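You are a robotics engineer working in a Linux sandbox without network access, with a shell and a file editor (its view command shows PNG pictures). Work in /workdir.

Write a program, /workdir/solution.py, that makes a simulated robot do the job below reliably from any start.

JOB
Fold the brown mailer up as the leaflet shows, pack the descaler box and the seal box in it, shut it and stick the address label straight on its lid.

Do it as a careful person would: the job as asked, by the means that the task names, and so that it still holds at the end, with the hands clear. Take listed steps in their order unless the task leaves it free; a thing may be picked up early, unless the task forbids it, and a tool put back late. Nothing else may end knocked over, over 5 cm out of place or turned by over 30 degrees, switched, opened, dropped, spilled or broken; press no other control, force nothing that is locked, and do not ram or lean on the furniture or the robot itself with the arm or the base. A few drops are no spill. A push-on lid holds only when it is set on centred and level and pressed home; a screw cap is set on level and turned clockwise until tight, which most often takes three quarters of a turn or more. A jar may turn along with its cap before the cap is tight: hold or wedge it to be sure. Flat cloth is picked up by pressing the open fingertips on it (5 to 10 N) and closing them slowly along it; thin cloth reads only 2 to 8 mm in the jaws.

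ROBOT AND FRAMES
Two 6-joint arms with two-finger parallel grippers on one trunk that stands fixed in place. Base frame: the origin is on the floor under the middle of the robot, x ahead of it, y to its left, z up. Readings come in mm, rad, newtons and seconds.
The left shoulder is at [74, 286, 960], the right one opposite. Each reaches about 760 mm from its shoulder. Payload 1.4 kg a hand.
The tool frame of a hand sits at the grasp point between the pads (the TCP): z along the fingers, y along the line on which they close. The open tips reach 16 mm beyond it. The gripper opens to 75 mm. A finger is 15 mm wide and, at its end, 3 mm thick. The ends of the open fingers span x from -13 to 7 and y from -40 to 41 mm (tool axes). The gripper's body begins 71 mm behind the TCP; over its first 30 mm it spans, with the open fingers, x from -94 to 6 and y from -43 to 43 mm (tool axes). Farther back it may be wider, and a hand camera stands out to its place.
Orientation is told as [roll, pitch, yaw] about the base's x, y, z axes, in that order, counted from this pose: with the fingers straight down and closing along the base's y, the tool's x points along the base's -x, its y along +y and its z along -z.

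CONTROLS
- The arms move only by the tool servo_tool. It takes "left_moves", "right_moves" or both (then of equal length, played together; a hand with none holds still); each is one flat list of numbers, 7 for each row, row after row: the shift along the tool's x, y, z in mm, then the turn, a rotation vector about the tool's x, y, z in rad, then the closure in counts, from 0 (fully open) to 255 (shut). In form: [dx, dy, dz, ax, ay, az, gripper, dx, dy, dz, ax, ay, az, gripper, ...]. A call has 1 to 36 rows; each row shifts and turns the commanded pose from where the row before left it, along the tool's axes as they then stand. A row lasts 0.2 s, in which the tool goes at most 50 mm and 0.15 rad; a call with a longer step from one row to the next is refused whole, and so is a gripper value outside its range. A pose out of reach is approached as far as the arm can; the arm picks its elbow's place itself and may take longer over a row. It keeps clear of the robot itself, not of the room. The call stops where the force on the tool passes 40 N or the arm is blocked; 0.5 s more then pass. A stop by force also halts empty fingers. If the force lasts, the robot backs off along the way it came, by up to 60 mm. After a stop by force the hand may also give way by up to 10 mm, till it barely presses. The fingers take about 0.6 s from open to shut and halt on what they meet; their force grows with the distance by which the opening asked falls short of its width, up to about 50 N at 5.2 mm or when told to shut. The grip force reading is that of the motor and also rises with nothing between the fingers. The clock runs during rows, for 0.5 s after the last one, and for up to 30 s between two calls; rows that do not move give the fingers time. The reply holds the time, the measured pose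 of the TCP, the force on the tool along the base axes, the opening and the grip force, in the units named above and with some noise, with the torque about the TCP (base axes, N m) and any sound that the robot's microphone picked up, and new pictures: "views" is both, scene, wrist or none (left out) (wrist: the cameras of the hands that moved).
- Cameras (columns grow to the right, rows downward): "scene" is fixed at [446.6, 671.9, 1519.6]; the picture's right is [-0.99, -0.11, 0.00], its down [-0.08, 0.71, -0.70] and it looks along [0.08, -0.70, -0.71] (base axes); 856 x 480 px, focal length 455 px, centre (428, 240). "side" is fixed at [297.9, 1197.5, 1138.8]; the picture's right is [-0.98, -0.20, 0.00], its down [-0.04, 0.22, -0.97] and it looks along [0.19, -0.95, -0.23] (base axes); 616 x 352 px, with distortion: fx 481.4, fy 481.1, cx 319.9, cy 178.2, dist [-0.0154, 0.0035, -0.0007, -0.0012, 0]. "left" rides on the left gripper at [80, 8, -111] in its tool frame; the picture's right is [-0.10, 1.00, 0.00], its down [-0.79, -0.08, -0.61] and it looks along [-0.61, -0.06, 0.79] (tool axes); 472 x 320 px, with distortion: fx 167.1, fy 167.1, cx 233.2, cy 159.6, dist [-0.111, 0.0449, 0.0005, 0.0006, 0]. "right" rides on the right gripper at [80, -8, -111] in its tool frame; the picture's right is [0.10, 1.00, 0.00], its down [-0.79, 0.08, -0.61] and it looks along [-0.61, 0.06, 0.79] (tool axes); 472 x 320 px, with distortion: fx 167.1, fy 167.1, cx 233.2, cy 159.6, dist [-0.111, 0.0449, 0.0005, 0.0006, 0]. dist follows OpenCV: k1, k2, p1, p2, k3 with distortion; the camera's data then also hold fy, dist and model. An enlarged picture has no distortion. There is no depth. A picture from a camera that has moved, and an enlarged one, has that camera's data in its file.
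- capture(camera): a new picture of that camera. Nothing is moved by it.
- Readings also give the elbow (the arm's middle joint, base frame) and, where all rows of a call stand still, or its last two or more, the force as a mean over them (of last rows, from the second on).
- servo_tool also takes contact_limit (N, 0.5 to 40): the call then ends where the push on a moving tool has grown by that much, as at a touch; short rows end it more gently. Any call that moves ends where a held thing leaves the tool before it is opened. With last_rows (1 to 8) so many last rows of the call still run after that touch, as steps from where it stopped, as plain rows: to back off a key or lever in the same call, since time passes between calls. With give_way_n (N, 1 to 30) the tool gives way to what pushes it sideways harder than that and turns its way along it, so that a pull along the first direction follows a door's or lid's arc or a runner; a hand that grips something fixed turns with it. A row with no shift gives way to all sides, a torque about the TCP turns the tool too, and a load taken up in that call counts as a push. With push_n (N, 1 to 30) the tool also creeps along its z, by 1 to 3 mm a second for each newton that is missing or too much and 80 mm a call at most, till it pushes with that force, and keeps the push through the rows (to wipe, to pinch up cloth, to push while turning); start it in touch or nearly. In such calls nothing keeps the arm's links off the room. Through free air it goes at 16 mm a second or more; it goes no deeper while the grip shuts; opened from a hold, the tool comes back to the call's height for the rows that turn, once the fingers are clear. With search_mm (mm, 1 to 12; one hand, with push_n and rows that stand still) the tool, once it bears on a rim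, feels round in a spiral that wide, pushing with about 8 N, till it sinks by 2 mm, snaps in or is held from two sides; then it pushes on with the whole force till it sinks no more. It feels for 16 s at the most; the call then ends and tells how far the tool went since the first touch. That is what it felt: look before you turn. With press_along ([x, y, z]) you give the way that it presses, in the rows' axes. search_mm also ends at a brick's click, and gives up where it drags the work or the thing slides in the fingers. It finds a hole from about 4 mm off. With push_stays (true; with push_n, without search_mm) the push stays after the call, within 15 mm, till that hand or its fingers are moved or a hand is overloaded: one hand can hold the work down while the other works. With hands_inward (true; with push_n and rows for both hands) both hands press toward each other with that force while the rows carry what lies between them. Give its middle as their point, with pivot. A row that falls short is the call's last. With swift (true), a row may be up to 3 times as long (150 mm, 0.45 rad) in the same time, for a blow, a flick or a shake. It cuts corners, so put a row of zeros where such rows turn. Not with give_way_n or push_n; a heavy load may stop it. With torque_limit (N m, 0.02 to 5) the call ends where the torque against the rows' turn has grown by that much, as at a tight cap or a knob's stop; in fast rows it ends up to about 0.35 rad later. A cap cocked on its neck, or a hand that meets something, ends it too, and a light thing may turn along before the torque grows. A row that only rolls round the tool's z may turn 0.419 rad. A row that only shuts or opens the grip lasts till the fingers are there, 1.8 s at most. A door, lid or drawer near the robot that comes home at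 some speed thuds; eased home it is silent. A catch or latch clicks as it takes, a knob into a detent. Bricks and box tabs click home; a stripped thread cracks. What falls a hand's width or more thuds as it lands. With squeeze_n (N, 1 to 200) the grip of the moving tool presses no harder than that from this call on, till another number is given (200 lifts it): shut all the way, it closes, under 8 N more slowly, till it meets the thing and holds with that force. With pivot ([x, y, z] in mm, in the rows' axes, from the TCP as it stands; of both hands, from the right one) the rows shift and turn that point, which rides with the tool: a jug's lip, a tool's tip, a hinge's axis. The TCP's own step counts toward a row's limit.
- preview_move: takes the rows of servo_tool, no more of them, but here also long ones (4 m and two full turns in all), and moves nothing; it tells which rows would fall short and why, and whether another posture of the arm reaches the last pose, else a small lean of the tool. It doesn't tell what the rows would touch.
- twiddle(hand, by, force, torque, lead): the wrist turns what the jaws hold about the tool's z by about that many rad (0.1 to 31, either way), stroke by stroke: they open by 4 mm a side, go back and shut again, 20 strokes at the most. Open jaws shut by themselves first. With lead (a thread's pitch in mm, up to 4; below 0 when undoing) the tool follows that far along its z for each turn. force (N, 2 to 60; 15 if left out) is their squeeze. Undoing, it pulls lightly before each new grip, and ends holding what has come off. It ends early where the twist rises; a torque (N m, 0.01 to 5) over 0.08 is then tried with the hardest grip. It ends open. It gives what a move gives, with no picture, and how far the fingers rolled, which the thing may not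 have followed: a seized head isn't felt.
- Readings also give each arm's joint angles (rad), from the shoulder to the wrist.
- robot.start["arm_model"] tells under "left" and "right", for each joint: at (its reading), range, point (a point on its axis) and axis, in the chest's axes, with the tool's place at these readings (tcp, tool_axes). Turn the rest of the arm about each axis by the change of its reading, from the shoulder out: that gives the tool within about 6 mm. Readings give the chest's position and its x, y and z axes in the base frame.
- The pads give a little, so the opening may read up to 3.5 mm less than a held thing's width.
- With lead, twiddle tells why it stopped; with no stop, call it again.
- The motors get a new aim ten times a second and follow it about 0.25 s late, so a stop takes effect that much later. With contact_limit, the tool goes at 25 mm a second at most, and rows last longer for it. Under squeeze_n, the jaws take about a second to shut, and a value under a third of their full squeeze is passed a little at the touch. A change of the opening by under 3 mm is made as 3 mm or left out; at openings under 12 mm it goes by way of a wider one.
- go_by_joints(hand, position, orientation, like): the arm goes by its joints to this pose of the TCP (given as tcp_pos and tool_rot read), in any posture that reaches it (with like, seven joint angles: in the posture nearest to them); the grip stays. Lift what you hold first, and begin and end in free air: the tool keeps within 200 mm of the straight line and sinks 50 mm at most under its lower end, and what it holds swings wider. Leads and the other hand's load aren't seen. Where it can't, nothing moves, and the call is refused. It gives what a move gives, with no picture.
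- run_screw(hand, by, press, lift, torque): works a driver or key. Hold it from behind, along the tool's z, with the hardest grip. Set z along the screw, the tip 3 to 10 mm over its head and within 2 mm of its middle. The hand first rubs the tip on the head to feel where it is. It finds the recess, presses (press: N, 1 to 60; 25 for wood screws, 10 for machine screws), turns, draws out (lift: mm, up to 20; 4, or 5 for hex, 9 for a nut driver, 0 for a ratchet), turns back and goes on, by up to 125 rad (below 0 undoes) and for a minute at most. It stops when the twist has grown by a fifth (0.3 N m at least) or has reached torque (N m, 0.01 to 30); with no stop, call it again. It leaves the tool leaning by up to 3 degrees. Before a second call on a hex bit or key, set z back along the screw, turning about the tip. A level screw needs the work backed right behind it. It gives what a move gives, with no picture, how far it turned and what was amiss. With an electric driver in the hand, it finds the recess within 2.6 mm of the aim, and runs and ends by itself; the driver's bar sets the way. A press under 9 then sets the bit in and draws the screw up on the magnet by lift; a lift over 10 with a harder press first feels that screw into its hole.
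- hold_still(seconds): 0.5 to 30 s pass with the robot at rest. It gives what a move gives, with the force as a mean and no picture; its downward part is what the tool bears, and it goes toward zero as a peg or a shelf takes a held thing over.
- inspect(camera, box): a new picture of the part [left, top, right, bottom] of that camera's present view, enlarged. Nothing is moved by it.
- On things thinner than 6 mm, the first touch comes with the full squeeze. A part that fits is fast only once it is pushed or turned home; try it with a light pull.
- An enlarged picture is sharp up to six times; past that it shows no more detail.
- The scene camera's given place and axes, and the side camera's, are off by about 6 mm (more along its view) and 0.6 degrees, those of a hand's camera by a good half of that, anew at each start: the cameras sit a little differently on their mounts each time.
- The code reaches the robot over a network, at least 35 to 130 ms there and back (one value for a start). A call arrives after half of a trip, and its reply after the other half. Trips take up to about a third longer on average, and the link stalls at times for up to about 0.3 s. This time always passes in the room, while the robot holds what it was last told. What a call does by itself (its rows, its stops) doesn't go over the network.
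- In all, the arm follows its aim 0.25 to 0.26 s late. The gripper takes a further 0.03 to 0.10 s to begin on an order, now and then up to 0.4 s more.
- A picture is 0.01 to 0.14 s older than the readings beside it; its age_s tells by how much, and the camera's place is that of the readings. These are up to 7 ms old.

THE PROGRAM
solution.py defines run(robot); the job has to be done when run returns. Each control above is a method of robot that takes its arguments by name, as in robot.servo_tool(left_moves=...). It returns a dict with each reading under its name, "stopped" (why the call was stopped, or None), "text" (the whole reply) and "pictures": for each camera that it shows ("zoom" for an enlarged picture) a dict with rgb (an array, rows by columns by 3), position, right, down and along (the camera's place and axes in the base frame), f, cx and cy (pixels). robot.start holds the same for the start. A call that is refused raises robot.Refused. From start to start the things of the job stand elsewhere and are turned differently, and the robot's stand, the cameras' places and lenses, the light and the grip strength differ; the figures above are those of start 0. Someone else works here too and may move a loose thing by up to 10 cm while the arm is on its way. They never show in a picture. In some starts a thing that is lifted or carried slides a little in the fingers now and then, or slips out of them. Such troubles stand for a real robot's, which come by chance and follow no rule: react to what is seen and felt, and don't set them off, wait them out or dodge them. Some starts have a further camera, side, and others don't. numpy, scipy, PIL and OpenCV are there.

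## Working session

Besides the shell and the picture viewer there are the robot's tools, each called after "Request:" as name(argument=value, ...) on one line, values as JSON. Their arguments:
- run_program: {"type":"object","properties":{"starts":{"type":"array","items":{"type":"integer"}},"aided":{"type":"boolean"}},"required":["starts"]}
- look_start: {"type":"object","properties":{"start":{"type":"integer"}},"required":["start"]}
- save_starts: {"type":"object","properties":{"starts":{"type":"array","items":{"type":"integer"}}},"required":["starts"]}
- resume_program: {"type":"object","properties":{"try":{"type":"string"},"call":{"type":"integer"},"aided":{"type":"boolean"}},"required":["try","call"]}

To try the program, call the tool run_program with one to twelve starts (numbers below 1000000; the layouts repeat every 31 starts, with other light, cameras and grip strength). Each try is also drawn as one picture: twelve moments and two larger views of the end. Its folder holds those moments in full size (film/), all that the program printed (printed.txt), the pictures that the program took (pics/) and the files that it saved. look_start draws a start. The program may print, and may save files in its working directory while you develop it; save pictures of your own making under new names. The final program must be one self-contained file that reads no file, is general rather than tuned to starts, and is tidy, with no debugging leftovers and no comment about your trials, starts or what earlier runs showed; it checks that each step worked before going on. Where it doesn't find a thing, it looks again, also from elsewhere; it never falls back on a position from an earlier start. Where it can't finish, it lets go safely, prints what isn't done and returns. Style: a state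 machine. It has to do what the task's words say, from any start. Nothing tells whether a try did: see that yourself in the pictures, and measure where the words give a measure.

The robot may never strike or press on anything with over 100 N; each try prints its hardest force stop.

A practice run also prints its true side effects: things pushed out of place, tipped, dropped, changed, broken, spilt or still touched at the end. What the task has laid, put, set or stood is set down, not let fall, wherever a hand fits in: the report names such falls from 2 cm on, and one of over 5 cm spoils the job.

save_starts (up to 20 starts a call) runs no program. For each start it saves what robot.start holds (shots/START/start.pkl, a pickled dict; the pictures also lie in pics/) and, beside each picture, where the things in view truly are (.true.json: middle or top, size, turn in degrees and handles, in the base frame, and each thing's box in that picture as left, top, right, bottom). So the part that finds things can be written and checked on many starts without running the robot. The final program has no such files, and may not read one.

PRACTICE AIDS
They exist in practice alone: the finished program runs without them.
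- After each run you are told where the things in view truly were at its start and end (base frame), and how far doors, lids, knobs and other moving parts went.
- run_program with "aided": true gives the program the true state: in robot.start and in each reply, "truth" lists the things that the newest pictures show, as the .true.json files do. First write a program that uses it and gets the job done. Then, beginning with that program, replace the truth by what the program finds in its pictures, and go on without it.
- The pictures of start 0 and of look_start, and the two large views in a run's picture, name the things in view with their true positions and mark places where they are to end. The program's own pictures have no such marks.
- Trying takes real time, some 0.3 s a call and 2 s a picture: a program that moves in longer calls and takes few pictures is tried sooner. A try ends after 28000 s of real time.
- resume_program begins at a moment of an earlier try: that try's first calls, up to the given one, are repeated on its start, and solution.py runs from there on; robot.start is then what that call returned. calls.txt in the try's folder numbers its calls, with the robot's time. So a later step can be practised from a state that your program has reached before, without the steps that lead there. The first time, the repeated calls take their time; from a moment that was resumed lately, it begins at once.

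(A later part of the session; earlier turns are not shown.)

```bash
cd /workdir; ls; wc -l src/*.py; cat solution.py; cat src/geometry.py src/arms.py
```

```text
fit.py
layouts.json
lg.py
mock.py
mont.py
old
pics
plot.py
rect.py
runs
scan.py
shots
solution.py
src
start0
state_a.pkl
state_b.pkl
t_vis.py
truepose.json
  311 src/arms.py
  221 src/cameras.py
   81 src/dev.py
   71 src/geometry.py
  547 src/job.py
   71 src/mailer.py
  191 src/seeing.py
  205 src/skills.py
 1698 total
import sys; sys.path.insert(0,'/workdir/src')
from dev import *
@quietly
def run(d):
    d.restore('082_start0','K2');H=d.hands;d.mind_board=False;d.mailer.angles['lid']=90
    c=d.mailer.point('lid',20,184.5,0);L=Frame(c[0],c[1],d.mailer.place.yaw+180,c[2]);print(c)
    def hold(F,beta,psi,gap=0,s=-28,h=0):
        T=F.axes@about(X,-beta);c,n=polar(psi)
        return Goal(F(0,s,h),T@tool_axes(vec(n,c,0),vec(-c,n,0)),gap,vec(7,0,16))
    def rec(tag,half=80):
        t=d.spy.things().get('address label',{});d.show(tag+' '+str([t.get(k) for k in('centre','yaw','tilt','foot_top_z')])+' w'+str(H['right'].wrench[:3]),'right')
        d.snap(centre=L(0,0,15),half=half);d.snap('side',centre=L(0,0,15),half=half)
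    d.swing('right',hold(L,30,55,0,-14,90));H.move(speed=60,right=hold(L,30,55,0,-14,52));H.settle('right');rec('over');d.mark('K3')
    for s,h in((-14,40),(-22,25),(-25.5,12)):
        H.track('right',[hold(L,30,55,0,s,h)],speed=30);rec('lay %d'%h)
    d.mark('K4')
    H['right'].holding=False
    H.move(dwell=3,right=hold(L,30,55,12,-25.5,17));rec('opened')
    for s in (-35,-50,-75):
        H.move(speed=30,dwell=1,right=hold(L,30,55,12,s,17));rec('out %d'%s)
    d.mark('K5')
import cv2
import numpy as np
from scipy.ndimage import gaussian_filter1d, map_coordinates
from scipy.optimize import least_squares
from scipy.spatial.transform import Rotation

# ---------------------------------------------------------------- geometry (mm, N; degrees where named so)

TABLE = 740.0
X, Y, Z = np.eye(3)


def vec(*values):
    return np.array(values, float)


def unit(v):
    return np.asarray(v, float) / np.linalg.norm(v)


def rotation(vector):
    return cv2.Rodrigues(np.array(vector, float))[0]


def rotation_vector(matrix):
    return Rotation.from_matrix(matrix).as_rotvec()


def about(axis, degrees):
    return rotation(unit(axis) * np.radians(degrees))


def polar(degrees):
    return np.cos(np.radians(degrees)), np.sin(np.radians(degrees))


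def wrap(degrees, period=360.0):
    return (degrees + period / 2) % period - period / 2


def tool_axes(fingers, flat_side):
    """Axes of a hand whose fingers point one way and whose flat (camera) side faces another."""
    z = unit(fingers)
    x = unit(flat_side - z * (z @ flat_side))
    return np.column_stack([x, np.cross(z, x), z])


class Frame:
    """A place on the table: an origin, turned about the vertical by yaw degrees."""

    def __init__(self, x, y, yaw, z=TABLE):
        self.origin, self.yaw, self.axes = vec(x, y, z), float(yaw), about(Z, yaw)

    def __call__(self, *point):
        return self.origin + np.asarray(point if len(point) == 3 else point[0], float) @ self.axes.T

    def local(self, point):
        return (point - self.origin) @ self.axes

    def moved(self, dx, dy, turn):
        return Frame(self.origin[0] + dx, self.origin[1] + dy, self.yaw + turn, self.origin[2])

    def raised(self, height, pivot=(0, 0, 0), turn=np.eye(3)):
        """This place lifted off the table, and tilted about one of its points by a turn in its own axes."""
        other = Frame(0, 0, self.yaw)
        other.origin, other.axes = self(pivot - turn @ pivot) + height * Z, self.axes @ turn
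        return other


class Trouble(Exception):
    """A step did not go as it should."""
from geometry import *

# ---------------------------------------------------------------- the arms

SHOULDER = {"left": vec(60, 300, 960), "right": vec(60, -300, 960)}
UPPER_ARM, FOREARM, WRIST, HAND, HAND_OFFSET, ELBOW_BEND = 264.0, 252.3, 74.0, 166.5, 43.3, 0.2402
JOINT_LOW = vec(-2.583, -1.536, 0.49, -1.536, 0.035, -2.059)
JOINT_HIGH = vec(2.583, 2.059, 3.054, 1.536, 3.107, 2.059)
SERVO_GIVE = 1e-3 / vec(80, 80, 80, 10, 10, 10)  # rad per N mm, seen in the readings
LINK_GIVE = 1e-3 * np.radians([0.05, 0.03, 0.02, 0.55, 0.8, 0.6])  # rad per N mm, not seen in them
JOINT_PLAY = np.radians([0.12, 0.03, 0, 0, 0.03, 0.05])
MOST_STRAIN = 96.0  # an aim much farther than this from the tool counts as a blocked arm
BLOCKED = 4.5  # N, more than the joints' friction explains
OPEN = 75.0
TIP = vec(0, 0, 16)


def arm_points(side, q):
    """Tool position and axes, and the shoulder, elbow and two wrist points, at these joint angles."""
    out = vec(np.cos(q[0]), np.sin(q[0]), 0)
    across = vec(-out[1], out[0], 0)

    def link(angle):
        return np.sin(angle) * out + np.cos(angle) * Z

    pitch = q[1] + q[2] + q[3]
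    shoulder = SHOULDER[side] + 20 * out
    elbow = shoulder + UPPER_ARM * link(q[1])
    wrist = elbow + FOREARM * link(q[1] + q[2] - ELBOW_BEND)
    knuckle = wrist + WRIST * link(pitch)
    z = link(pitch) * np.sin(q[4]) - across * np.cos(q[4])
    y0 = link(pitch) * np.cos(q[4]) + across * np.sin(q[4])
    x0 = link(pitch + np.pi / 2)
    x, y = x0 * np.cos(q[5]) + y0 * np.sin(q[5]), y0 * np.cos(q[5]) - x0 * np.sin(q[5])
    return knuckle + HAND * z + HAND_OFFSET * x, np.array([x, y, z]).T, (shoulder, elbow, wrist, knuckle)


def arm_joints(side, position, axes, straightest=0.0):
    """Joint angles that put the tool there; for a pose too far away the elbow is as straight as is allowed."""
    x, z = axes[:, 0], axes[:, 2]
    knuckle = position - HAND * z - HAND_OFFSET * x - SHOULDER[side]
    heading = np.arctan2(knuckle[1], knuckle[0])
    out = vec(np.cos(heading), np.sin(heading), 0)
    across = vec(-out[1], out[0], 0)
    pitch = np.arctan2(z @ out, z[2]) % (2 * np.pi)
    swing = np.arccos(np.clip(-z @ across, -1, 1))
    r, h = knuckle @ out - 20 - WRIST * np.sin(pitch), knuckle[2] - WRIST * np.cos(pitch)
    elbow = np.arccos(np.clip((r * r + h * h - UPPER_ARM**2 - FOREARM**2) / (2 * UPPER_ARM * FOREARM), -1, np.cos(straightest)))
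    lift = np.arctan2(r, h) - np.arctan2(FOREARM * np.sin(elbow), UPPER_ARM + FOREARM * np.cos(elbow))
    x0 = np.cos(pitch) * out - np.sin(pitch) * Z
    y0 = (np.sin(pitch) * out + np.cos(pitch) * Z) * np.cos(swing) + across * np.sin(swing)
    return vec(heading, lift, elbow + ELBOW_BEND, pitch - lift - elbow - ELBOW_BEND, swing, np.arctan2(x @ y0, x @ x0))


def joint_room(q):
    return min((q - JOINT_LOW).min(), (JOINT_HIGH - q).min())


def jacobian(side, q, at):
    """Motion (shift over turn) of a point of the tool for each joint."""
    position, axes, (shoulder, elbow, wrist, knuckle) = arm_points(side, q)
    across = vec(-np.sin(q[0]), np.cos(q[0]), 0)
    spin = np.array([Z, across, across, across, np.cross(knuckle - wrist, across) / WRIST, axes[:, 2]])
    levers = position + axes @ at - np.array([SHOULDER[side], shoulder, elbow, wrist, knuckle, knuckle])
    return np.vstack([np.cross(spin, levers).T, spin.T])


def sag(side, q):
    """How far the hand's weight bends the wrist."""
    return LINK_GIVE * vec(0, 0, 0, 1, 1, 0) * jacobian(side, q, vec(-30, 0, -120))[2] * -8.8


def arm_spheres(side, q, gap):
    """Rows of x, y, z, radius that cover an arm."""
    position, axes, (shoulder, elbow, wrist, knuckle) = arm_points(side, q)
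    back = np.cross(knuckle - wrist, vec(-np.sin(q[0]), np.cos(q[0]), 0)) / WRIST
    rods = [(shoulder, elbow, 42, 7), (elbow, wrist, 40, 8), (wrist, knuckle, 34, 3),
            (knuckle + 25 * back, knuckle + 60 * back, 32, 2), (wrist + 25 * back, wrist + 55 * back, 28, 2)]
    hand = [((-43, 0, -180), (-43, 0, -100), 30, 4), ((0, 0, -118), (70, 0, -118), 12, 4), ((87, 0, -118),) * 2 + (22, 1)]
    hand += [((-82, y, -78), (-8, y, -78), 17, 4) for y in (-28, 0, 28)]
    for s in (-1, 1):
        y = s * gap / 2
        hand += [((-88, y + s * 13, -58), (-6, y + s * 13, -58), 15, 5), ((-50, y + s * 9, -40), (-4, y + s * 9, -36), 12, 3),
                 ((-22, y + s * 6, -16), (-2, y + s * 6, -16), 10, 2), ((-6, y + s * 3, -2), (0, y + s, 10), 8, 2)]
    rods += [(position + axes @ a, position + axes @ b, r, n) for a, b, r, n in hand]
    return np.vstack([np.c_[np.linspace(a, b, n), np.full(n, r)] for a, b, r, n in rods])


def gap_between(a, b):
    return (np.linalg.norm(a[:, None, :3] - b[None, :, :3], axis=2) - a[:, None, 3] - b[None, :, 3]).min()


def gap_to_trunk(spheres):
    s = spheres[5:]
    return (np.hypot(np.maximum(s[:, 0] - 178, 0), np.maximum(abs(s[:, 2] - 850) - 50, 0)) - s[:, 3]).min()


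class Goal:
    """Where a point of the tool is to be, how the tool is turned, its opening, and the force it exerts there."""

    def __init__(self, point, axes, gap=0.0, at=TIP, force=(0, 0, 0)):
        self.point, self.axes, self.gap = np.array(point, float), axes, float(gap)
        self.at, self.force = np.array(at, float), np.array(force, float)

    @property
    def position(self):
        return self.point - self.axes @ self.at

    def but(self, **changes):
        return Goal(**{**vars(self), **changes})

    def shifted(self, shift, **changes):
        return self.but(point=self.point + shift, **changes)

    def held_at(self, at):
        return self.but(point=self.position + self.axes @ at, at=at)

    def turned(self, centre, turn, **changes):
        return self.but(point=centre + turn @ (self.point - centre), axes=turn @ self.axes).but(**changes)

    def carried(self, start, end, **changes):
        """This goal, moved along with a thing from one frame to another."""
        return self.but(point=end(start.local(self.point)), axes=end.axes @ start.axes.T @ self.axes, **changes)

    def toward(self, other, t):
        start = self.held_at(other.at)
        return other.but(point=start.point + t * (other.point - start.point), force=start.force + t * (other.force - start.force),
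                         axes=start.axes @ rotation(t * rotation_vector(start.axes.T @ other.axes)))


class Arm:
    """One arm: its readings, its present aim, and how its true pose differs from the read one."""

    holding = False

    def __init__(self, side, reply):
        self.side = side
        self.errors = np.zeros(17)  # joint zeros, shift and tilt of the shoulder, shift and turn of the camera
        self.read(reply)
        self.resync()

    def read(self, reply):
        axes = Rotation.from_euler("xyz", reply[self.side + "_tool_rot"]).as_matrix() * [-1, 1, -1]
        self.joints = arm_joints(self.side, vec(*reply[self.side + "_tcp_pos"]), axes)
        self.gap = reply[self.side + "_finger_gap"]
        self.wrench = np.r_[reply[self.side + "_contact_force"], 1000 * vec(*reply[self.side + "_ft_torque"])]

    def resync(self):
        """Takes the aim from the readings: it lies as far beyond the joints as it must to make the force that is read."""
        force = -self.wrench[:3] * (np.linalg.norm(self.wrench[:3]) > BLOCKED)
        self.aim, self.trim = self.joints + SERVO_GIVE * (force @ jacobian(self.side, self.joints, np.zeros(3))[:3]), np.zeros(6)
        self.goal = Goal(*self.pose(), gap=getattr(self, "goal", self).gap, at=np.zeros(3))

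    def bent(self, joints):
        strain = self.aim - joints
        return joints + sag(self.side, joints) - strain * LINK_GIVE / SERVO_GIVE - JOINT_PLAY * np.tanh(strain / 0.003)

    def pose_at(self, bent, errors):
        position, axes, _ = arm_points(self.side, bent + errors[:6])
        tilt, base = rotation([*errors[9:11], 0]), SHOULDER[self.side]
        return base + errors[6:9] + tilt @ (position - base), tilt @ axes

    def pose(self):
        return self.pose_at(self.bent(self.joints), self.errors)

    def point(self, at=TIP):
        position, axes = self.pose()
        return position + axes @ at

    def joints_for(self, goal):
        tilt, base = rotation([*self.errors[9:11], 0]), SHOULDER[self.side]
        q = arm_joints(self.side, base + (goal.position - base - self.errors[6:9]) @ tilt, tilt.T @ goal.axes, 0.29) - self.errors[:6]
        return q - sag(self.side, q)

    def aim_for(self, goal):
        q = self.joints_for(goal)
        lever = jacobian(self.side, q, goal.at)[:3]
        torques = goal.force @ lever
        strain = np.linalg.norm(lever @ (SERVO_GIVE * torques))
        aim = q + (SERVO_GIVE + LINK_GIVE) * torques * MOST_STRAIN / max(strain, MOST_STRAIN) + self.trim
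        return np.clip(aim, JOINT_LOW + 0.01, JOINT_HIGH - 0.01)

    def goal_at(self, joints, **rest):
        return Goal(*self.pose_at(joints + sag(self.side, joints), self.errors), at=np.zeros(3), **rest)

    def reaches(self, goal):
        """Whether the arm comes at least near to a goal."""
        joints = self.joints_for(goal)
        return joint_room(joints) > -0.15 and np.linalg.norm(self.goal_at(joints).position - goal.position) < 20

    def push(self):
        """The force that the tool exerts, reckoned from how far the joints stay behind their aim."""
        weight = 1 / vec(1, 1.5, 1.5, 0.25, 0.15, 0.15)
        lever = jacobian(self.side, self.joints, self.goal.at)[:3].T
        return np.linalg.lstsq(lever * weight[:, None], (self.aim - self.joints) / SERVO_GIVE * weight, rcond=None)[0]

    def miss(self, pressed=()):
        """Shift and turn from the true pose to the goal, without the shift along the directions pressed."""
        position, axes = self.pose()
        shift = self.goal.point - position - axes @ self.goal.at
        for direction in pressed:
            shift -= unit(direction) * (shift @ unit(direction))
        return np.r_[shift, rotation_vector(self.goal.axes @ axes.T)]

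    def correct(self, pressed=(), gain=1.0):
        weight = vec(1, 1, 1, 150, 150, 150)
        motion = jacobian(self.side, self.joints, self.goal.at) * weight[:, None]
        change = np.linalg.solve(motion.T @ motion + 25.0**2 * np.eye(6), motion.T @ (weight * self.miss(pressed)))
        limit = vec(0.04, 0.04, 0.05, 0.15, 0.15, 0.1)
        self.trim = np.clip(self.trim + gain * change, -limit, limit)


class Hands:
    """Moves both arms, in true coordinates."""

    def __init__(self, robot):
        self.robot, self.heard = robot, ""
        self.arms = {side: Arm(side, robot.start) for side in SHOULDER}

    def __getitem__(self, side):
        return self.arms[side]

    def take(self, reply):
        for arm in self.arms.values():
            arm.read(reply)
        self.heard += reply.get("heard") or ""
        return reply

    def move(self, speed=150.0, turn=35.0, dwell=0, options=None, **paths):
        """Each hand named goes straight from goal to goal; speed in mm and turn in degrees a second."""
        paths = {side: path if isinstance(path, list) else [path] for side, path in paths.items()}
        steps = {side: [] for side in paths}
        last = {side: self[side].goal for side in paths}
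        for k in range(max(map(len, paths.values()))):
            goals = {side: path[min(k, len(path) - 1)] for side, path in paths.items()}
            seconds = 0.01
            for side, goal in goals.items():
                a, b = (arm_points(side, self[side].aim_for(g)) for g in (last[side], goal))
                seconds = max(seconds, np.linalg.norm(a[0] - b[0]) / speed,
                              np.degrees(np.linalg.norm(rotation_vector(a[1].T @ b[1]))) / turn)
            count = int(np.ceil(seconds / 0.2))
            for side, goal in goals.items():
                steps[side] += [last[side].toward(goal, (i + 1) / count) for i in range(count)]
            last = goals
        self.play({side: goals + goals[-1:] * dwell for side, goals in steps.items()}, options or {})

    def play(self, steps, options, retries=2):
        rows = []
        aims = {side: self[side].aim for side in steps}
        for goals in (dict(zip(steps, row)) for row in zip(*steps.values())):
            targets = {side: self[side].aim_for(goal) for side, goal in goals.items()}
            legs = {}
            for side in steps:
                if not self[side].reaches(goals[side]):
                    raise Trouble(f"the {side} hand cannot reach {goals[side].point.round()}")
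                (p0, r0, _), (p1, r1, _) = arm_points(side, aims[side]), arm_points(side, targets[side])
                legs[side] = (p1 - p0) @ r0, rotation_vector(r0.T @ r1)
            count = int(max(max(np.linalg.norm(shift) / 49, np.linalg.norm(turn) / 0.148) for shift, turn in legs.values())) + 1
            for i in range(count):
                rows.append({side: ([*(shift @ rotation(turn * i / count) / count), *(turn / count),
                                     round(255 * (1 - np.clip(goals[side].gap / OPEN, 0, 1)))],
                                    aims[side] + (targets[side] - aims[side]) * (i + 1) / count, goals[side])
                             for side, (shift, turn) in legs.items()})
                rows[-1]["whole"] = i == count - 1
            aims = targets
        while rows:
            size = max(i for i, row in enumerate(rows[:36]) if row["whole"]) + 1
            batch, rows = rows[:size], rows[size:]
            moves = {side + "_moves": [float(v) for row in batch for v in row[side][0]] for side in steps}
            reply = self.take(self.robot.servo_tool(views="none", **moves, **options))
            for side in steps:
                _, self[side].aim, self[side].goal = batch[-1][side]
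            short = [key for key in reply if "out of reach" in key]
            if reply["stopped"] or short:
                idle = {side: (arm.goal, arm.trim) for side, arm in self.arms.items() if side not in steps and reply["stopped"]}
                for side in [*steps, *idle]:
                    self[side].resync()
                for side, (goal, self[side].trim) in idle.items():
                    self.move(speed=80, **{side: goal})
                if "left the tool" in (reply["stopped"] or "") and not any(self[side].holding for side in steps) and retries:
                    return self.play({side: goals[-2:] for side, goals in steps.items()}, options, retries - 1)
                raise Trouble(f"a move was cut short: {reply['stopped'] or reply[short[0]]}")

    def settle(self, side, pressed=(), within=0.7, tries=4):
        """Corrects the aim until the hand is at its goal, other than along the directions it presses."""
        arm = self[side]
        for _ in range(tries):
            miss, trim = arm.miss(pressed), arm.trim
            if np.linalg.norm(miss[:3]) < within and np.linalg.norm(miss[3:]) < 0.02:
                break
            arm.correct(pressed)
            self.move(dwell=1, **{side: arm.goal})
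            if (arm.push() - arm.goal.force) @ unit(miss[:3]) > BLOCKED:
                arm.trim = trim
                self.move(**{side: arm.goal})
                break

    def track(self, side, goals, pressed=(), speed=60.0):
        """Follows the goals one by one, correcting the aim on the way."""
        for goal in goals:
            self.move(speed=speed, **{side: goal})
            self[side].correct(pressed(goal) if callable(pressed) else pressed, gain=0.6)

    def press(self, dwell=1, **forces):
        """Each hand named exerts a force from where it now is."""
        for side in forces:
            self[side].trim = np.zeros(6)
        self.move(speed=80, dwell=dwell, **{side: self[side].goal.but(point=self[side].point(self[side].goal.at), force=force) for side, force in forces.items()})

    def wait(self, seconds=0.5):
        self.take(self.robot.hold_still(seconds=seconds))
```

```bash
cd /workdir; cat src/mailer.py src/skills.py src/dev.py
```

```text
from geometry import *

# ---------------------------------------------------------------- the mailer
# Its own axes: u to its right, v toward its lid, from the middle of its floor.

CARD = 3.0
WALL = 63.0
HALF_DEPTH, HALF_WIDTH, EAR_HINGE, WING_HINGE = 61.5, 98.3, 94.8, 87.0
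LID_HINGE, FLAP_HINGE, FLAP_EDGE, SIDE_EDGE = 124.4, 244.6, 303.0, 230.3
SIGN = {"left": -1, "right": 1}


def symmetric(half):
    return half + [(-u, v) for u, v in half[::-1]]


def panel_table():
    """name: (parent, a point of the hinge, the way in which the panel lies from it, corners)"""
    ear = [(EAR_HINGE, 64.5), (149, 64.5), (153, 68.5), (153, 106), (129, 120), (EAR_HINGE, 122)]
    wing = [(WING_HINGE, 128), (100, 131), (115, 140), (130, 158), (142, 178), (142, 220), (WING_HINGE, 238)]
    panels = {
        "floor": (None, (0, 0), Y, symmetric([(HALF_WIDTH, -HALF_DEPTH), (HALF_WIDTH, HALF_DEPTH)])),
        "front": ("floor", (0, -HALF_DEPTH), -Y, symmetric([(95, -LID_HINGE), (95, -HALF_DEPTH)])),
        "back": ("floor", (0, HALF_DEPTH), Y, symmetric([(95, HALF_DEPTH), (95, LID_HINGE)])),
        "lid": ("back", (0, LID_HINGE), Y, symmetric([(88, LID_HINGE), (88, FLAP_HINGE)])),
        "flap": ("lid", (0, FLAP_HINGE), Y, symmetric([(83, FLAP_HINGE), (83, 283), (77, 297), (63, FLAP_EDGE)])),
    }
    for side, s in SIGN.items():
        for name, parent, hinge, corners in (
                ("front ear", "front", EAR_HINGE, [(u, -v) for u, v in ear[::-1]]),
                ("back ear", "back", EAR_HINGE, ear),
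                ("wing", "lid", WING_HINGE, wing),
                ("outer", "floor", HALF_WIDTH, [(HALF_WIDTH, -63), (161.4, -63), (161.4, 63), (HALF_WIDTH, 63)]),
                ("rim", f"{side} outer", 161.4, [(161.4, -59), (168.2, -59), (168.2, 59), (161.4, 59)]),
                ("inner", f"{side} rim", 168.2, [(168.2, -59), (230, -56), (230, 56), (168.2, 59)])):
            panels[f"{side} {name}"] = parent, (s * hinge, 0), s * X, [(s * u, v) for u, v in corners[::s]]
    return panels


PANELS = panel_table()


def crease_length(panel):
    _, _, outward, corners = PANELS[panel]
    return np.ptp(np.array(corners) @ np.cross(outward, Z)[:2])


def panel_poses(angles):
    """For each panel the turn and shift that take its points from the flat blank to the folded mailer."""
    poses = {}
    for name, (parent, hinge, outward, _) in PANELS.items():
        turn, shift = poses.get(parent, (np.eye(3), np.zeros(3)))
        fold, pivot = about(np.cross(outward, Z), angles.get(name, 0.0)), vec(*hinge, CARD / 2)
        poses[name] = turn @ fold, shift + turn @ (pivot - fold @ pivot)
    return poses


def blank_outline(step=3.0):
    """Points on the flat blank's upper edge, and the way along the edge (card on the left) at each."""
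    lines = [[(11, -124.4), (95, -124.4)], [(95, -122), (129, -120), (153, -106), (153, -68.5)],
             [(168.2, -59), (230, -56), (230, -48)], [(230, -17), (230, 17)], [(230, 48), (230, 56), (168.2, 59)],
             [(153, 68.5), (153, 106), (129, 120), (105, 121.4)], [(115, 140), (130, 158), (142, 178), (142, 220), (90, 237)],
             [(83, 247), (83, 283), (77, 297), (63, 303), (0, 303)]]
    points, ways = [], []
    for line in lines + [[(-u, v) for u, v in line[::-1]] for line in lines]:
        for a, b in zip(line, line[1:]):
            a, b = vec(*a, CARD), vec(*b, CARD)
            count = max(1, int(np.linalg.norm(b - a) / step))
            points += [a + (b - a) * (i + 0.5) / count for i in range(count)]
            ways += [unit(b - a)] * count
    return np.array(points), np.array(ways)
from seeing import *

# ---------------------------------------------------------------- what both hands know how to do

CREASE_MOMENT = 0.9  # N mm for each mm of a crease's length
U, V = X, Y
OTHER = {"left": "right", "right": "left"}
DETOURS = sorted((vec(aside, -lift, fold, lift - fold, 0, 0) for aside in (0, 0.3, 0.6) for lift in (0, 0.15, 0.3, 0.5, 0.75)
                  for fold in (0, 0.35, -0.3)), key=np.linalg.norm)


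def leaning(along_u, along_v, flat_side):
    """Axes of a hand whose fingers point down and by so many degrees along u and v."""
    return tool_axes(vec(np.tan(np.radians(along_u)), np.tan(np.radians(along_v)), -1), flat_side)


def touching(point, axes, direction, gap=0.0, force=0.0, finger=None):
    """The goal in which the foremost part of the fingertips, or of the one on that side, meets a point and pushes."""
    sides = (-1, 1) if finger is None else (np.sign(axes[:, 1] @ finger),)
    corners = np.array([(x, s * (gap / 2 + y), TIP[2]) for x in (-7, 7) for s in sides for y in (0, 3)])
    lead = corners @ axes.T @ direction
    weights = np.exp(lead - lead.max())
    return Goal(point, axes, gap, weights @ corners / weights.sum(), force * direction)


class Skills:
    def __init__(self, robot):
        self.hands = Hands(robot)
        self.eyes = Eyes(self.hands)
        self.mailer, self.held = None, None
        self.parking = {side: min((vec(-SIGN[side] * heading, 0.0, 1.65, 1.35, np.pi / 2, 0) for heading in (0.8, 1.2, 1.6, 2.0)),
                                  key=lambda joints: self.eyes.share_hidden(arm_spheres(side, joints, OPEN))) for side in SIGN}

    def clearance(self, side, joints, gap, things):
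        """The least distance of an arm from the robot, the table, the things on the board and the spheres given."""
        spheres = arm_spheres(side, joints, gap)
        beside_board = np.hypot(np.maximum(spheres[:, 1] - 30, 0), np.maximum(spheres[:, 2] - TABLE - 90, 0))
        return min(gap_to_trunk(spheres), gap_between(spheres, things),
                   (np.minimum(spheres[:, 2] - TABLE, beside_board) - spheres[:, 3]).min())

    def swing(self, side, goal):
        """Takes a hand through free air, by way of the joints, with the least detour that keeps it clear."""
        arm, other = self.hands[side], self.hands[OTHER[side]]
        things = arm_spheres(other.side, other.joints + other.errors[:6], other.gap)
        if self.mailer:
            things = np.vstack([things, self.mailer.spheres()])
        start, end, share = arm.joints_for(arm.goal), arm.joints_for(goal), np.linspace(0, 1, 13)[:, None]
        gap, best = max(arm.gap, goal.gap), (-np.inf, None)
        for detour in DETOURS:
            path = start + (end - start) * share + np.sin(np.pi * share) * detour * [-SIGN[side], 1, 1, 1, 1, 1]
            path[1:-1] = np.clip(path[1:-1], JOINT_LOW + 0.08, JOINT_HIGH - 0.08)
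            gaps = np.array([self.clearance(side, joints + arm.errors[:6], gap, things) for joints in path])
            spare = (gaps - np.minimum(20, np.minimum(gaps[0] + 60 * share, gaps[-1] + 60 * (1 - share))[:, 0] - 3)).min()
            best = max(best, (spare, path), key=lambda pair: pair[0])
            if spare >= 0:
                break
        arm.trim = np.zeros(6)
        count = 2 if abs(end - start).max() < 0.9 else 1
        self.hands.move(speed=240, turn=42, **{side: [arm.goal_at(joints, gap=goal.gap) for joints in best[1][count:-1:count]] + [goal]})

    def park(self, *sides):
        for side in sides:
            self.swing(side, self.hands[side].goal_at(self.parking[side], gap=OPEN))

    def look(self, doubts=(), drift=8.0):
        views = [self.eyes.scene_view(self.mailer.place(0, 30, 0), 300)] + [self.eyes.hand_view(side) for side in SIGN if abs(self.hands[side].joints - self.parking[side]).max() > 0.2]
        self.mailer, share, sure = fit_mailer(views, self.mailer, dict(doubts), drift)
        if self.held:
            self.note_hold(*self.held[:2])
        return views, share, sure

    def note_hold(self, side, spot):
        """Notes where a spot of the floor, and the mailer's heading, lie in the hand that holds it."""
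        position, axes = self.hands[side].pose()
        self.held = side, spot, (self.mailer.place(spot) - position) @ axes, self.mailer.place.axes[:, 0] @ axes

    def follow(self):
        """Takes the mailer's place from the hand that holds it."""
        side, spot, point, heading = self.held
        position, axes = self.hands[side].pose()
        yaw = self.mailer.place.yaw + wrap(np.degrees(np.arctan2(*(axes @ heading)[1::-1])) - self.mailer.place.yaw)
        self.mailer.place = Frame(*(position + axes @ point - about(Z, yaw) @ spot)[:2], yaw)

    def pin(self, side, point, axes, force=14.0, gap=0.0, above=90.0):
        """Presses the fingertips down on a point."""
        hands, goal = self.hands, touching(point, axes, -Z, gap, force)
        free = goal.but(force=(0, 0, 0))
        self.swing(side, free.shifted(above * unit(Z - axes[:, 2])))
        hands.move(speed=100, **{side: free.shifted(6 * Z)})
        hands.settle(side, within=2)
        hands.move(speed=50, **{side: goal})

    def drag(self, side, target):
        """Draws the mailer along with the hand that pins it."""
        arm, place = self.hands[side], self.mailer.place
        pinned = arm.goal.shifted(target - place.origin)
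        self.hands.move(speed=80, **{side: [arm.goal.but(force=-6 * Z), pinned.but(force=2.6 * unit(target - place.origin) - 6 * Z)]})
        self.hands.settle(side, pressed=[Z], within=2)
        self.hands.move(**{side: pinned})
        self.mailer.place = Frame(*target[:2], place.yaw)

    def lift_off(self, side, way=None):
        """Takes the strain off an arm, sideways first, and draws the hand back."""
        arm = self.hands[side]
        free = Goal(*arm.pose(), arm.goal.gap, np.zeros(3)).held_at(arm.goal.at)
        way = 90 * unit(Z - free.axes[:, 2]) if way is None else way
        arm.trim = np.zeros(6)
        self.hands.move(speed=100, **{side: [free.but(force=Z * min(0, arm.goal.force[2]))] * 2 + [free, free.shifted(way)]})

    def scoop(self, side, panel, edge, axes, degrees, push, gap=OPEN, follow=1.0, curl=0.0):
        """Lifts a panel off the table: the pad of one open finger presses against its edge and rises with it."""
        hands, place = self.hands, self.mailer.place
        _, hinge, outward, _ = PANELS[panel]
        hinge = place(*(vec(*edge) - outward[:2] * ((vec(*edge) - hinge) @ outward[:2])), CARD / 2)
        outward = place.axes @ outward
        lowest = touching(hinge, axes, -Z, gap).at
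        at = vec(lowest[0], np.sign(axes[:, 1] @ outward) * gap / 2, TIP[2])
        goal = Goal(place(*edge, max(0, (axes @ (at - lowest))[2])), axes, gap, at)
        beside = goal.shifted(7 * outward)
        self.swing(side, beside.shifted(60 * unit(Z - axes[:, 2])))
        hands.move(speed=100, **{side: beside.shifted(8 * Z)})
        hands.settle(side, within=1.5)
        hands.move(speed=40, **{side: [beside.but(force=-3 * Z), goal.but(force=-3 * Z - push * outward)]})
        self.show("on edge", side)
        lift, crease = CREASE_MOMENT * crease_length(panel) / np.linalg.norm(goal.point - hinge), np.cross(outward, Z)
        path = []
        for angle in np.linspace(0, degrees, 7)[1:]:
            turn = about(crease, angle)
            point = hinge + turn @ (goal.point - hinge) * (1 - curl * (angle / degrees) ** 2)
            force = turn @ ((1 + lift * min(1, angle / 15)) * Z - push * outward)
            path.append(goal.but(point=point, axes=about(crease, follow * angle) @ axes, force=force))
        hands.move(speed=200, turn=42, **{side: path})
        self.show("scooped", side)
        eased = hands[side].goal.but(force=(0, 0, 0))
        hands.move(speed=60, **{side: [eased, eased.shifted(turn @ (25 * outward + 10 * Z))]})

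    def pushing(self, panel, spot, axes, angle, gap=0.0, off=0.0, finger=None):
        """The goal in which the fingertips hold a panel at an angle by a spot on its underside, or stand off from it."""
        _, hinge, outward, _ = PANELS[panel]
        turn, shift = Mailer(self.mailer.place, {**self.mailer.angles, panel: angle}).poses()[panel]
        force = 0.0 if off else CREASE_MOMENT * crease_length(panel) / ((vec(*spot) - hinge) @ outward[:2])
        return touching(turn @ vec(*spot, -off) + shift, axes, turn[:, 2], gap, force, finger)

    def calibration_goals(self, side, count):
        """Postures, as unlike each other as can be, from which the hand's camera sees the blank."""
        arm, place, choices = self.hands[side], self.mailer.place, []
        dice = np.random.default_rng(0)
        while len(choices) < 150:
            point = place(dice.uniform(-170, 130), dice.uniform(-170, 200), dice.uniform(45, 130))
            axes = rotation(vec(dice.uniform(-0.9, 0.9), dice.uniform(-0.8, 0.3), 0)) @ about(Z, dice.uniform(-150, 150)) @ tool_axes(-Z, -X)
            goal = Goal(point, axes, OPEN)
            eye, look = goal.position + axes @ CAMERA_PLACE[side], axes @ CAMERA_AXES[side][:, 2]
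            if look[2] > -0.55 or np.linalg.norm(eye + look * (TABLE - eye[2]) / look[2] - place(0, 50, 0)) > 150:
                continue
            joints = arm.joints_for(goal)
            spheres = arm_spheres(side, joints, OPEN)
            floor = TABLE + np.where(spheres[:, 1] < 90, 115, 35)
            if joint_room(joints) > 0.15 and gap_to_trunk(spheres) > 30 and (spheres[:, 2] - spheres[:, 3] > floor).all():
                choices.append((joints, goal))
        weight = vec(2, 1.5, 1, 1, 1.3, 0.5)
        chosen = [min(choices, key=lambda choice: abs(choice[0][4] - np.pi / 2) + abs(choice[0][5]) - 2 * joint_room(choice[0]))]
        while len(chosen) < count:
            chosen.append(max(choices, key=lambda choice: min(np.linalg.norm((choice[0] - c[0]) * weight) for c in chosen)))
        return [chosen[0][1]] + [goal for _, goal in sorted(chosen[1:], key=lambda choice: choice[0][5])]

    def calibrate(self):
        hands, eyes = self.hands, self.eyes
        scene = eyes.scene_view(self.mailer.place(0, 70, 0), 330)
        in_scene, score = find_blank(scene.camera)
        place, sightings, mounts = in_scene, [], {}
        self.mailer = Mailer(place)
        for side in SIGN:
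            arm, shots = hands[side], []
            goals = self.calibration_goals(side, 11)
            for goal in goals:
                self.swing(side, goal)
                hands.wait()
                camera = eyes.picture(side)
                shots.append((camera, joints_of_picture(arm, camera)))
            self.park(side)
            brightest = shots[0][0].placed(np.zeros(3), np.eye(3))
            brightest.image = np.percentile([camera.image for camera, _ in shots], 75, axis=0)
            mounts[side] = fit_mount(side, brightest)
            if mounts[side] is None:
                raise Trouble(f"the {side} hand's fingers were not seen")
            hidden = hand_mask(in_hand(brightest, side, mounts[side]), OPEN)
            for camera, joints in shots:
                pivot = arm.pose_at(joints, arm.errors)[0]
                found = locate_camera(true_camera(arm, camera, joints, arm.errors), place, hidden, pivot)
                if found:
                    seen = found[0].placed(place.local(found[0].position), place.axes.T @ found[0].axes)
                    sightings.append((side, joints, place.local(pivot), seen, found[1]))
                    place, misses = fit_arms(hands, sightings, mounts, place)
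            if sum(sighting[0] == side for sighting in sightings) < 7 or np.median(misses) > 2.5:
                raise Trouble(f"the {side} arm could not be measured against the blank")
        self.misses = misses
        pivot = in_scene.origin
        rough = np.r_[place.origin - pivot, 0, 0, np.radians(place.yaw - in_scene.yaw)]
        points, ways = blank_outline()
        moved = scene.camera.moved(rough, pivot)
        fit = fit_camera(moved, scene.warmth, place(points), ways @ place.axes.T, place.origin,
                         vec(3, 3, 10, 0.012, 0.012, 0.005), (6, 4, 3, 2), scene.hidden)
        true, given = moved.moved(fit[0], place.origin), eyes.scene
        eyes.scene_error = np.r_[true.position - given.position, rotation_vector(true.axes @ scene.camera.axes.T @ rotation(eyes.scene_error[0][3:]))], given.position
        self.mailer = Mailer(place)
"""experiment helpers: a spying robot, checkpoints for resume, dry runs"""
import pickle,glob,os,sys,traceback,json
from job import *
np.set_printoptions(precision=1,suppress=True,linewidth=200)
SHORT={'front wall':'F','back wall':'B','right front ear':'rfe','left front ear':'lfe','right back ear':'rbe','left back ear':'lbe','right outer wall':'RO','left outer wall':'LO','right wall top':'RT','left wall top':'LT','right inner wall':'RI','left inner wall':'LI','lid':'LID','tuck flap':'TF','right lid wing':'rw','left lid wing':'lw'}
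KNOWN={'stopped','text','time_s','pictures','truth','chest position','chest axes'}
class Spy:
    def __init__(s,robot): s.robot=robot;s.start=dict(robot.start);s.start['pictures']={'scene':pickle.load(open('/workdir/shots/0/start.pkl','rb'))['pictures']['scene'],**robot.start.get('pictures',{})};s.n=0;s.truth=robot.start.get('truth');s.Refused=robot.Refused;s.last=robot.start;s.log=[];s.known={}
    def __getattr__(s,name):
        def call(**k):
            r=getattr(s.robot,name)(**k);s.n+=1
            if r.get('truth'): s.truth=r['truth'];s.known.update(s.things())
            if 'left_tcp_pos' in r:
                s.last=r;extra={k:v for k,v in r.items() if k not in KNOWN and not k.startswith(('left_','right_')) and 'joints allow' not in k}
                if extra: print('   #%d extra'%s.n,extra)
            s.log.append((s.n,name,s.angles(),r.get('time_s')))
            return r
        return call
    def things(s):
        t=s.truth;t=t['things'] if isinstance(t,dict) else t
        return {x['name']:x for x in t or []}
    def angles(s):
        now=s.things();th={**s.known,**now};m=th.get('brown mailer',{})
        return '%s y%d%s '%(','.join(str(int(v)) for v in m.get('centre',[])),m.get('yaw',0),' t%d'%m['tilt'] if m.get('tilt') else '')+' '.join('%s%s%d'%(SHORT.get(n[13:],n[13:]),'=' if n in now else '?',t['now']) for n,t in sorted(th.items()) if 'now' in t and abs(t['now'])>=1)
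class Dev(Job):
    dry=False
    def __init__(s,robot):
        s.spy=Spy(robot);Job.__init__(s,s.spy);s.spy.wrenches=[];take=s.hands.take
        def spying(reply):
            s.spy.wrenches+=[(s.spy.n-1,h,a.aim.copy(),a.joints.copy(),a.wrench) for h,a in s.hands.arms.items() if hasattr(a,'wrench')];return take(reply)
        s.hands.take=spying
    def show(s,tag,*sides):
        o='#%d %s'%(s.spy.n,tag);f=lambda v:','.join('%.0f'%x for x in v)
        for h in sides:
            a=s.hands[h];M=s.mailer.place.axes if s.mailer else np.eye(3);o+=' |%s e%s F%s'%(h[0],f(-a.miss()[:3]@M),f(a.push()@M))+' o%.0f'%np.linalg.norm(arm_points(h,a.aim)[0]-arm_points(h,a.joints)[0])+(' g%.1f'%a.gap if abs(a.gap-a.goal.gap)>1.5 else '')
        print(o,'|',s.spy.angles())
    def seen(s,tag=''):
        m=s.mailer;print('   seen',tag,m.place.origin[:2],'%.1f'%m.place.yaw,' '.join('%s=%.0f'%(''.join(w[0] for w in n.split()) if ' ' in n else n,a) for n,a in m.angles.items() if abs(a)>=1))
    def look(s,*a,tag='',**k):
        if s.dry: return
        views,share,sure=Job.look(s,*a,**k);s.seen(tag+' q%.2f'%share+''.join(' ~%.0f'%v for v in sure.values()));s.overlay(views,'v');return views,share,sure
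    def checkpoint(s,name):
        if s.dry: return
        st={k:v for k,v in vars(s).items() if k not in('spy','hands','eyes')}
        pickle.dump((s.spy.n,st,s.hands.arms,{k:v for k,v in vars(s.eyes).items() if k not in('hands','robot')}),open('cp_%s.pkl'%name,'wb'));print('checkpoint',name,'call',s.spy.n)
    def mark(s,name):
        s.show('MARK '+name);s.checkpoint(name);s.reached=name
    def restore(s,run,name):
        s.spy.n,st,s.hands.arms,ey=pickle.load(open(glob.glob('/workdir/runs/%s*/cp_%s.pkl'%(run,name))[0],'rb'));st.pop('dry',0);st.pop('touching',0);vars(s).update(st);vars(s.eyes).update(ey)
        if s.dry: return s.spy.robot.set(s.hands.arms)
        for h,a in s.hands.arms.items():
            a.read(s.spy.start)
            if np.linalg.norm(a.push()+a.wrench[:3])>7: g=a.goal;print('DESYNC',h,a.push(),a.wrench[:3]);a.resync();a.holding or s.hands.move(**{h:g})
    def snap(s,cam='scene',centre=None,half=220):
        if s.dry: return
        if cam in SIGN: return s.eyes.picture(cam)
        c=s.eyes.scene if cam=='scene' else s.cams.get(cam) or Camera(pickle.load(open('/workdir/shots/0/start.pkl','rb'))['pictures']['side'])
        P=s.mailer.place(0,0,50) if centre is None else centre;x,y=c.project(P);h=half/((P-c.position)@c.axes[:,2])*c.focal[0];H,W=c.image.shape[:2]
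        s.spy.inspect(camera=cam,box=[int(max(0,x-h*1.3)),int(max(0,y-h)),int(min(W,x+h*1.3)),int(min(H,y+h))])
    def overlay(s,views,name):
        for i,v in enumerate(views):
            im=np.ascontiguousarray(np.uint8(v.camera.image[...,::-1]));k=2 if im.shape[1]<500 else 1;im=cv2.resize(im,None,fx=k,fy=k)
            for p in v.camera.project(s.mailer.edges()[0][::2]): cv2.circle(im,tuple(int(x) for x in np.clip((p+.5)*k,-9,5000)),0,(0,0,255),-1)
            cv2.imwrite('ov_%04d_%s%d.png'%(s.spy.n,name,i),im)
def experiment(f,quiet=False):
    def run(robot):
        d=Dev(robot);d.dry=getattr(robot,'dry',False) is True
        d.cams={k:Camera(v) for k,v in robot.start.get('pictures',{}).items() if k in('scene','side')}
        out=sys.stdout
        if quiet and not d.dry: sys.stdout=open('log.txt','w')
        try: f(d)
        except Trouble as e:
            msg='TROUBLE %s %s'%(e,[l.strip().split(', line ')[-1] for l in traceback.format_exc().split('\n') if 'File' in l][1:-1]);print(msg)
            if sys.stdout is not out: print(msg,file=out)
            d.show('trouble','left','right');d.snap()
        finally:
            sys.stdout.flush();sys.stdout=out
            if quiet: print('reached',getattr(d,'reached',None))
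            if not d.dry: pickle.dump(d.spy.log,open('log.pkl','wb'));pickle.dump(d.spy.wrenches,open('wrench.pkl','wb'))
    return run
def quietly(f): return experiment(f,True)
```

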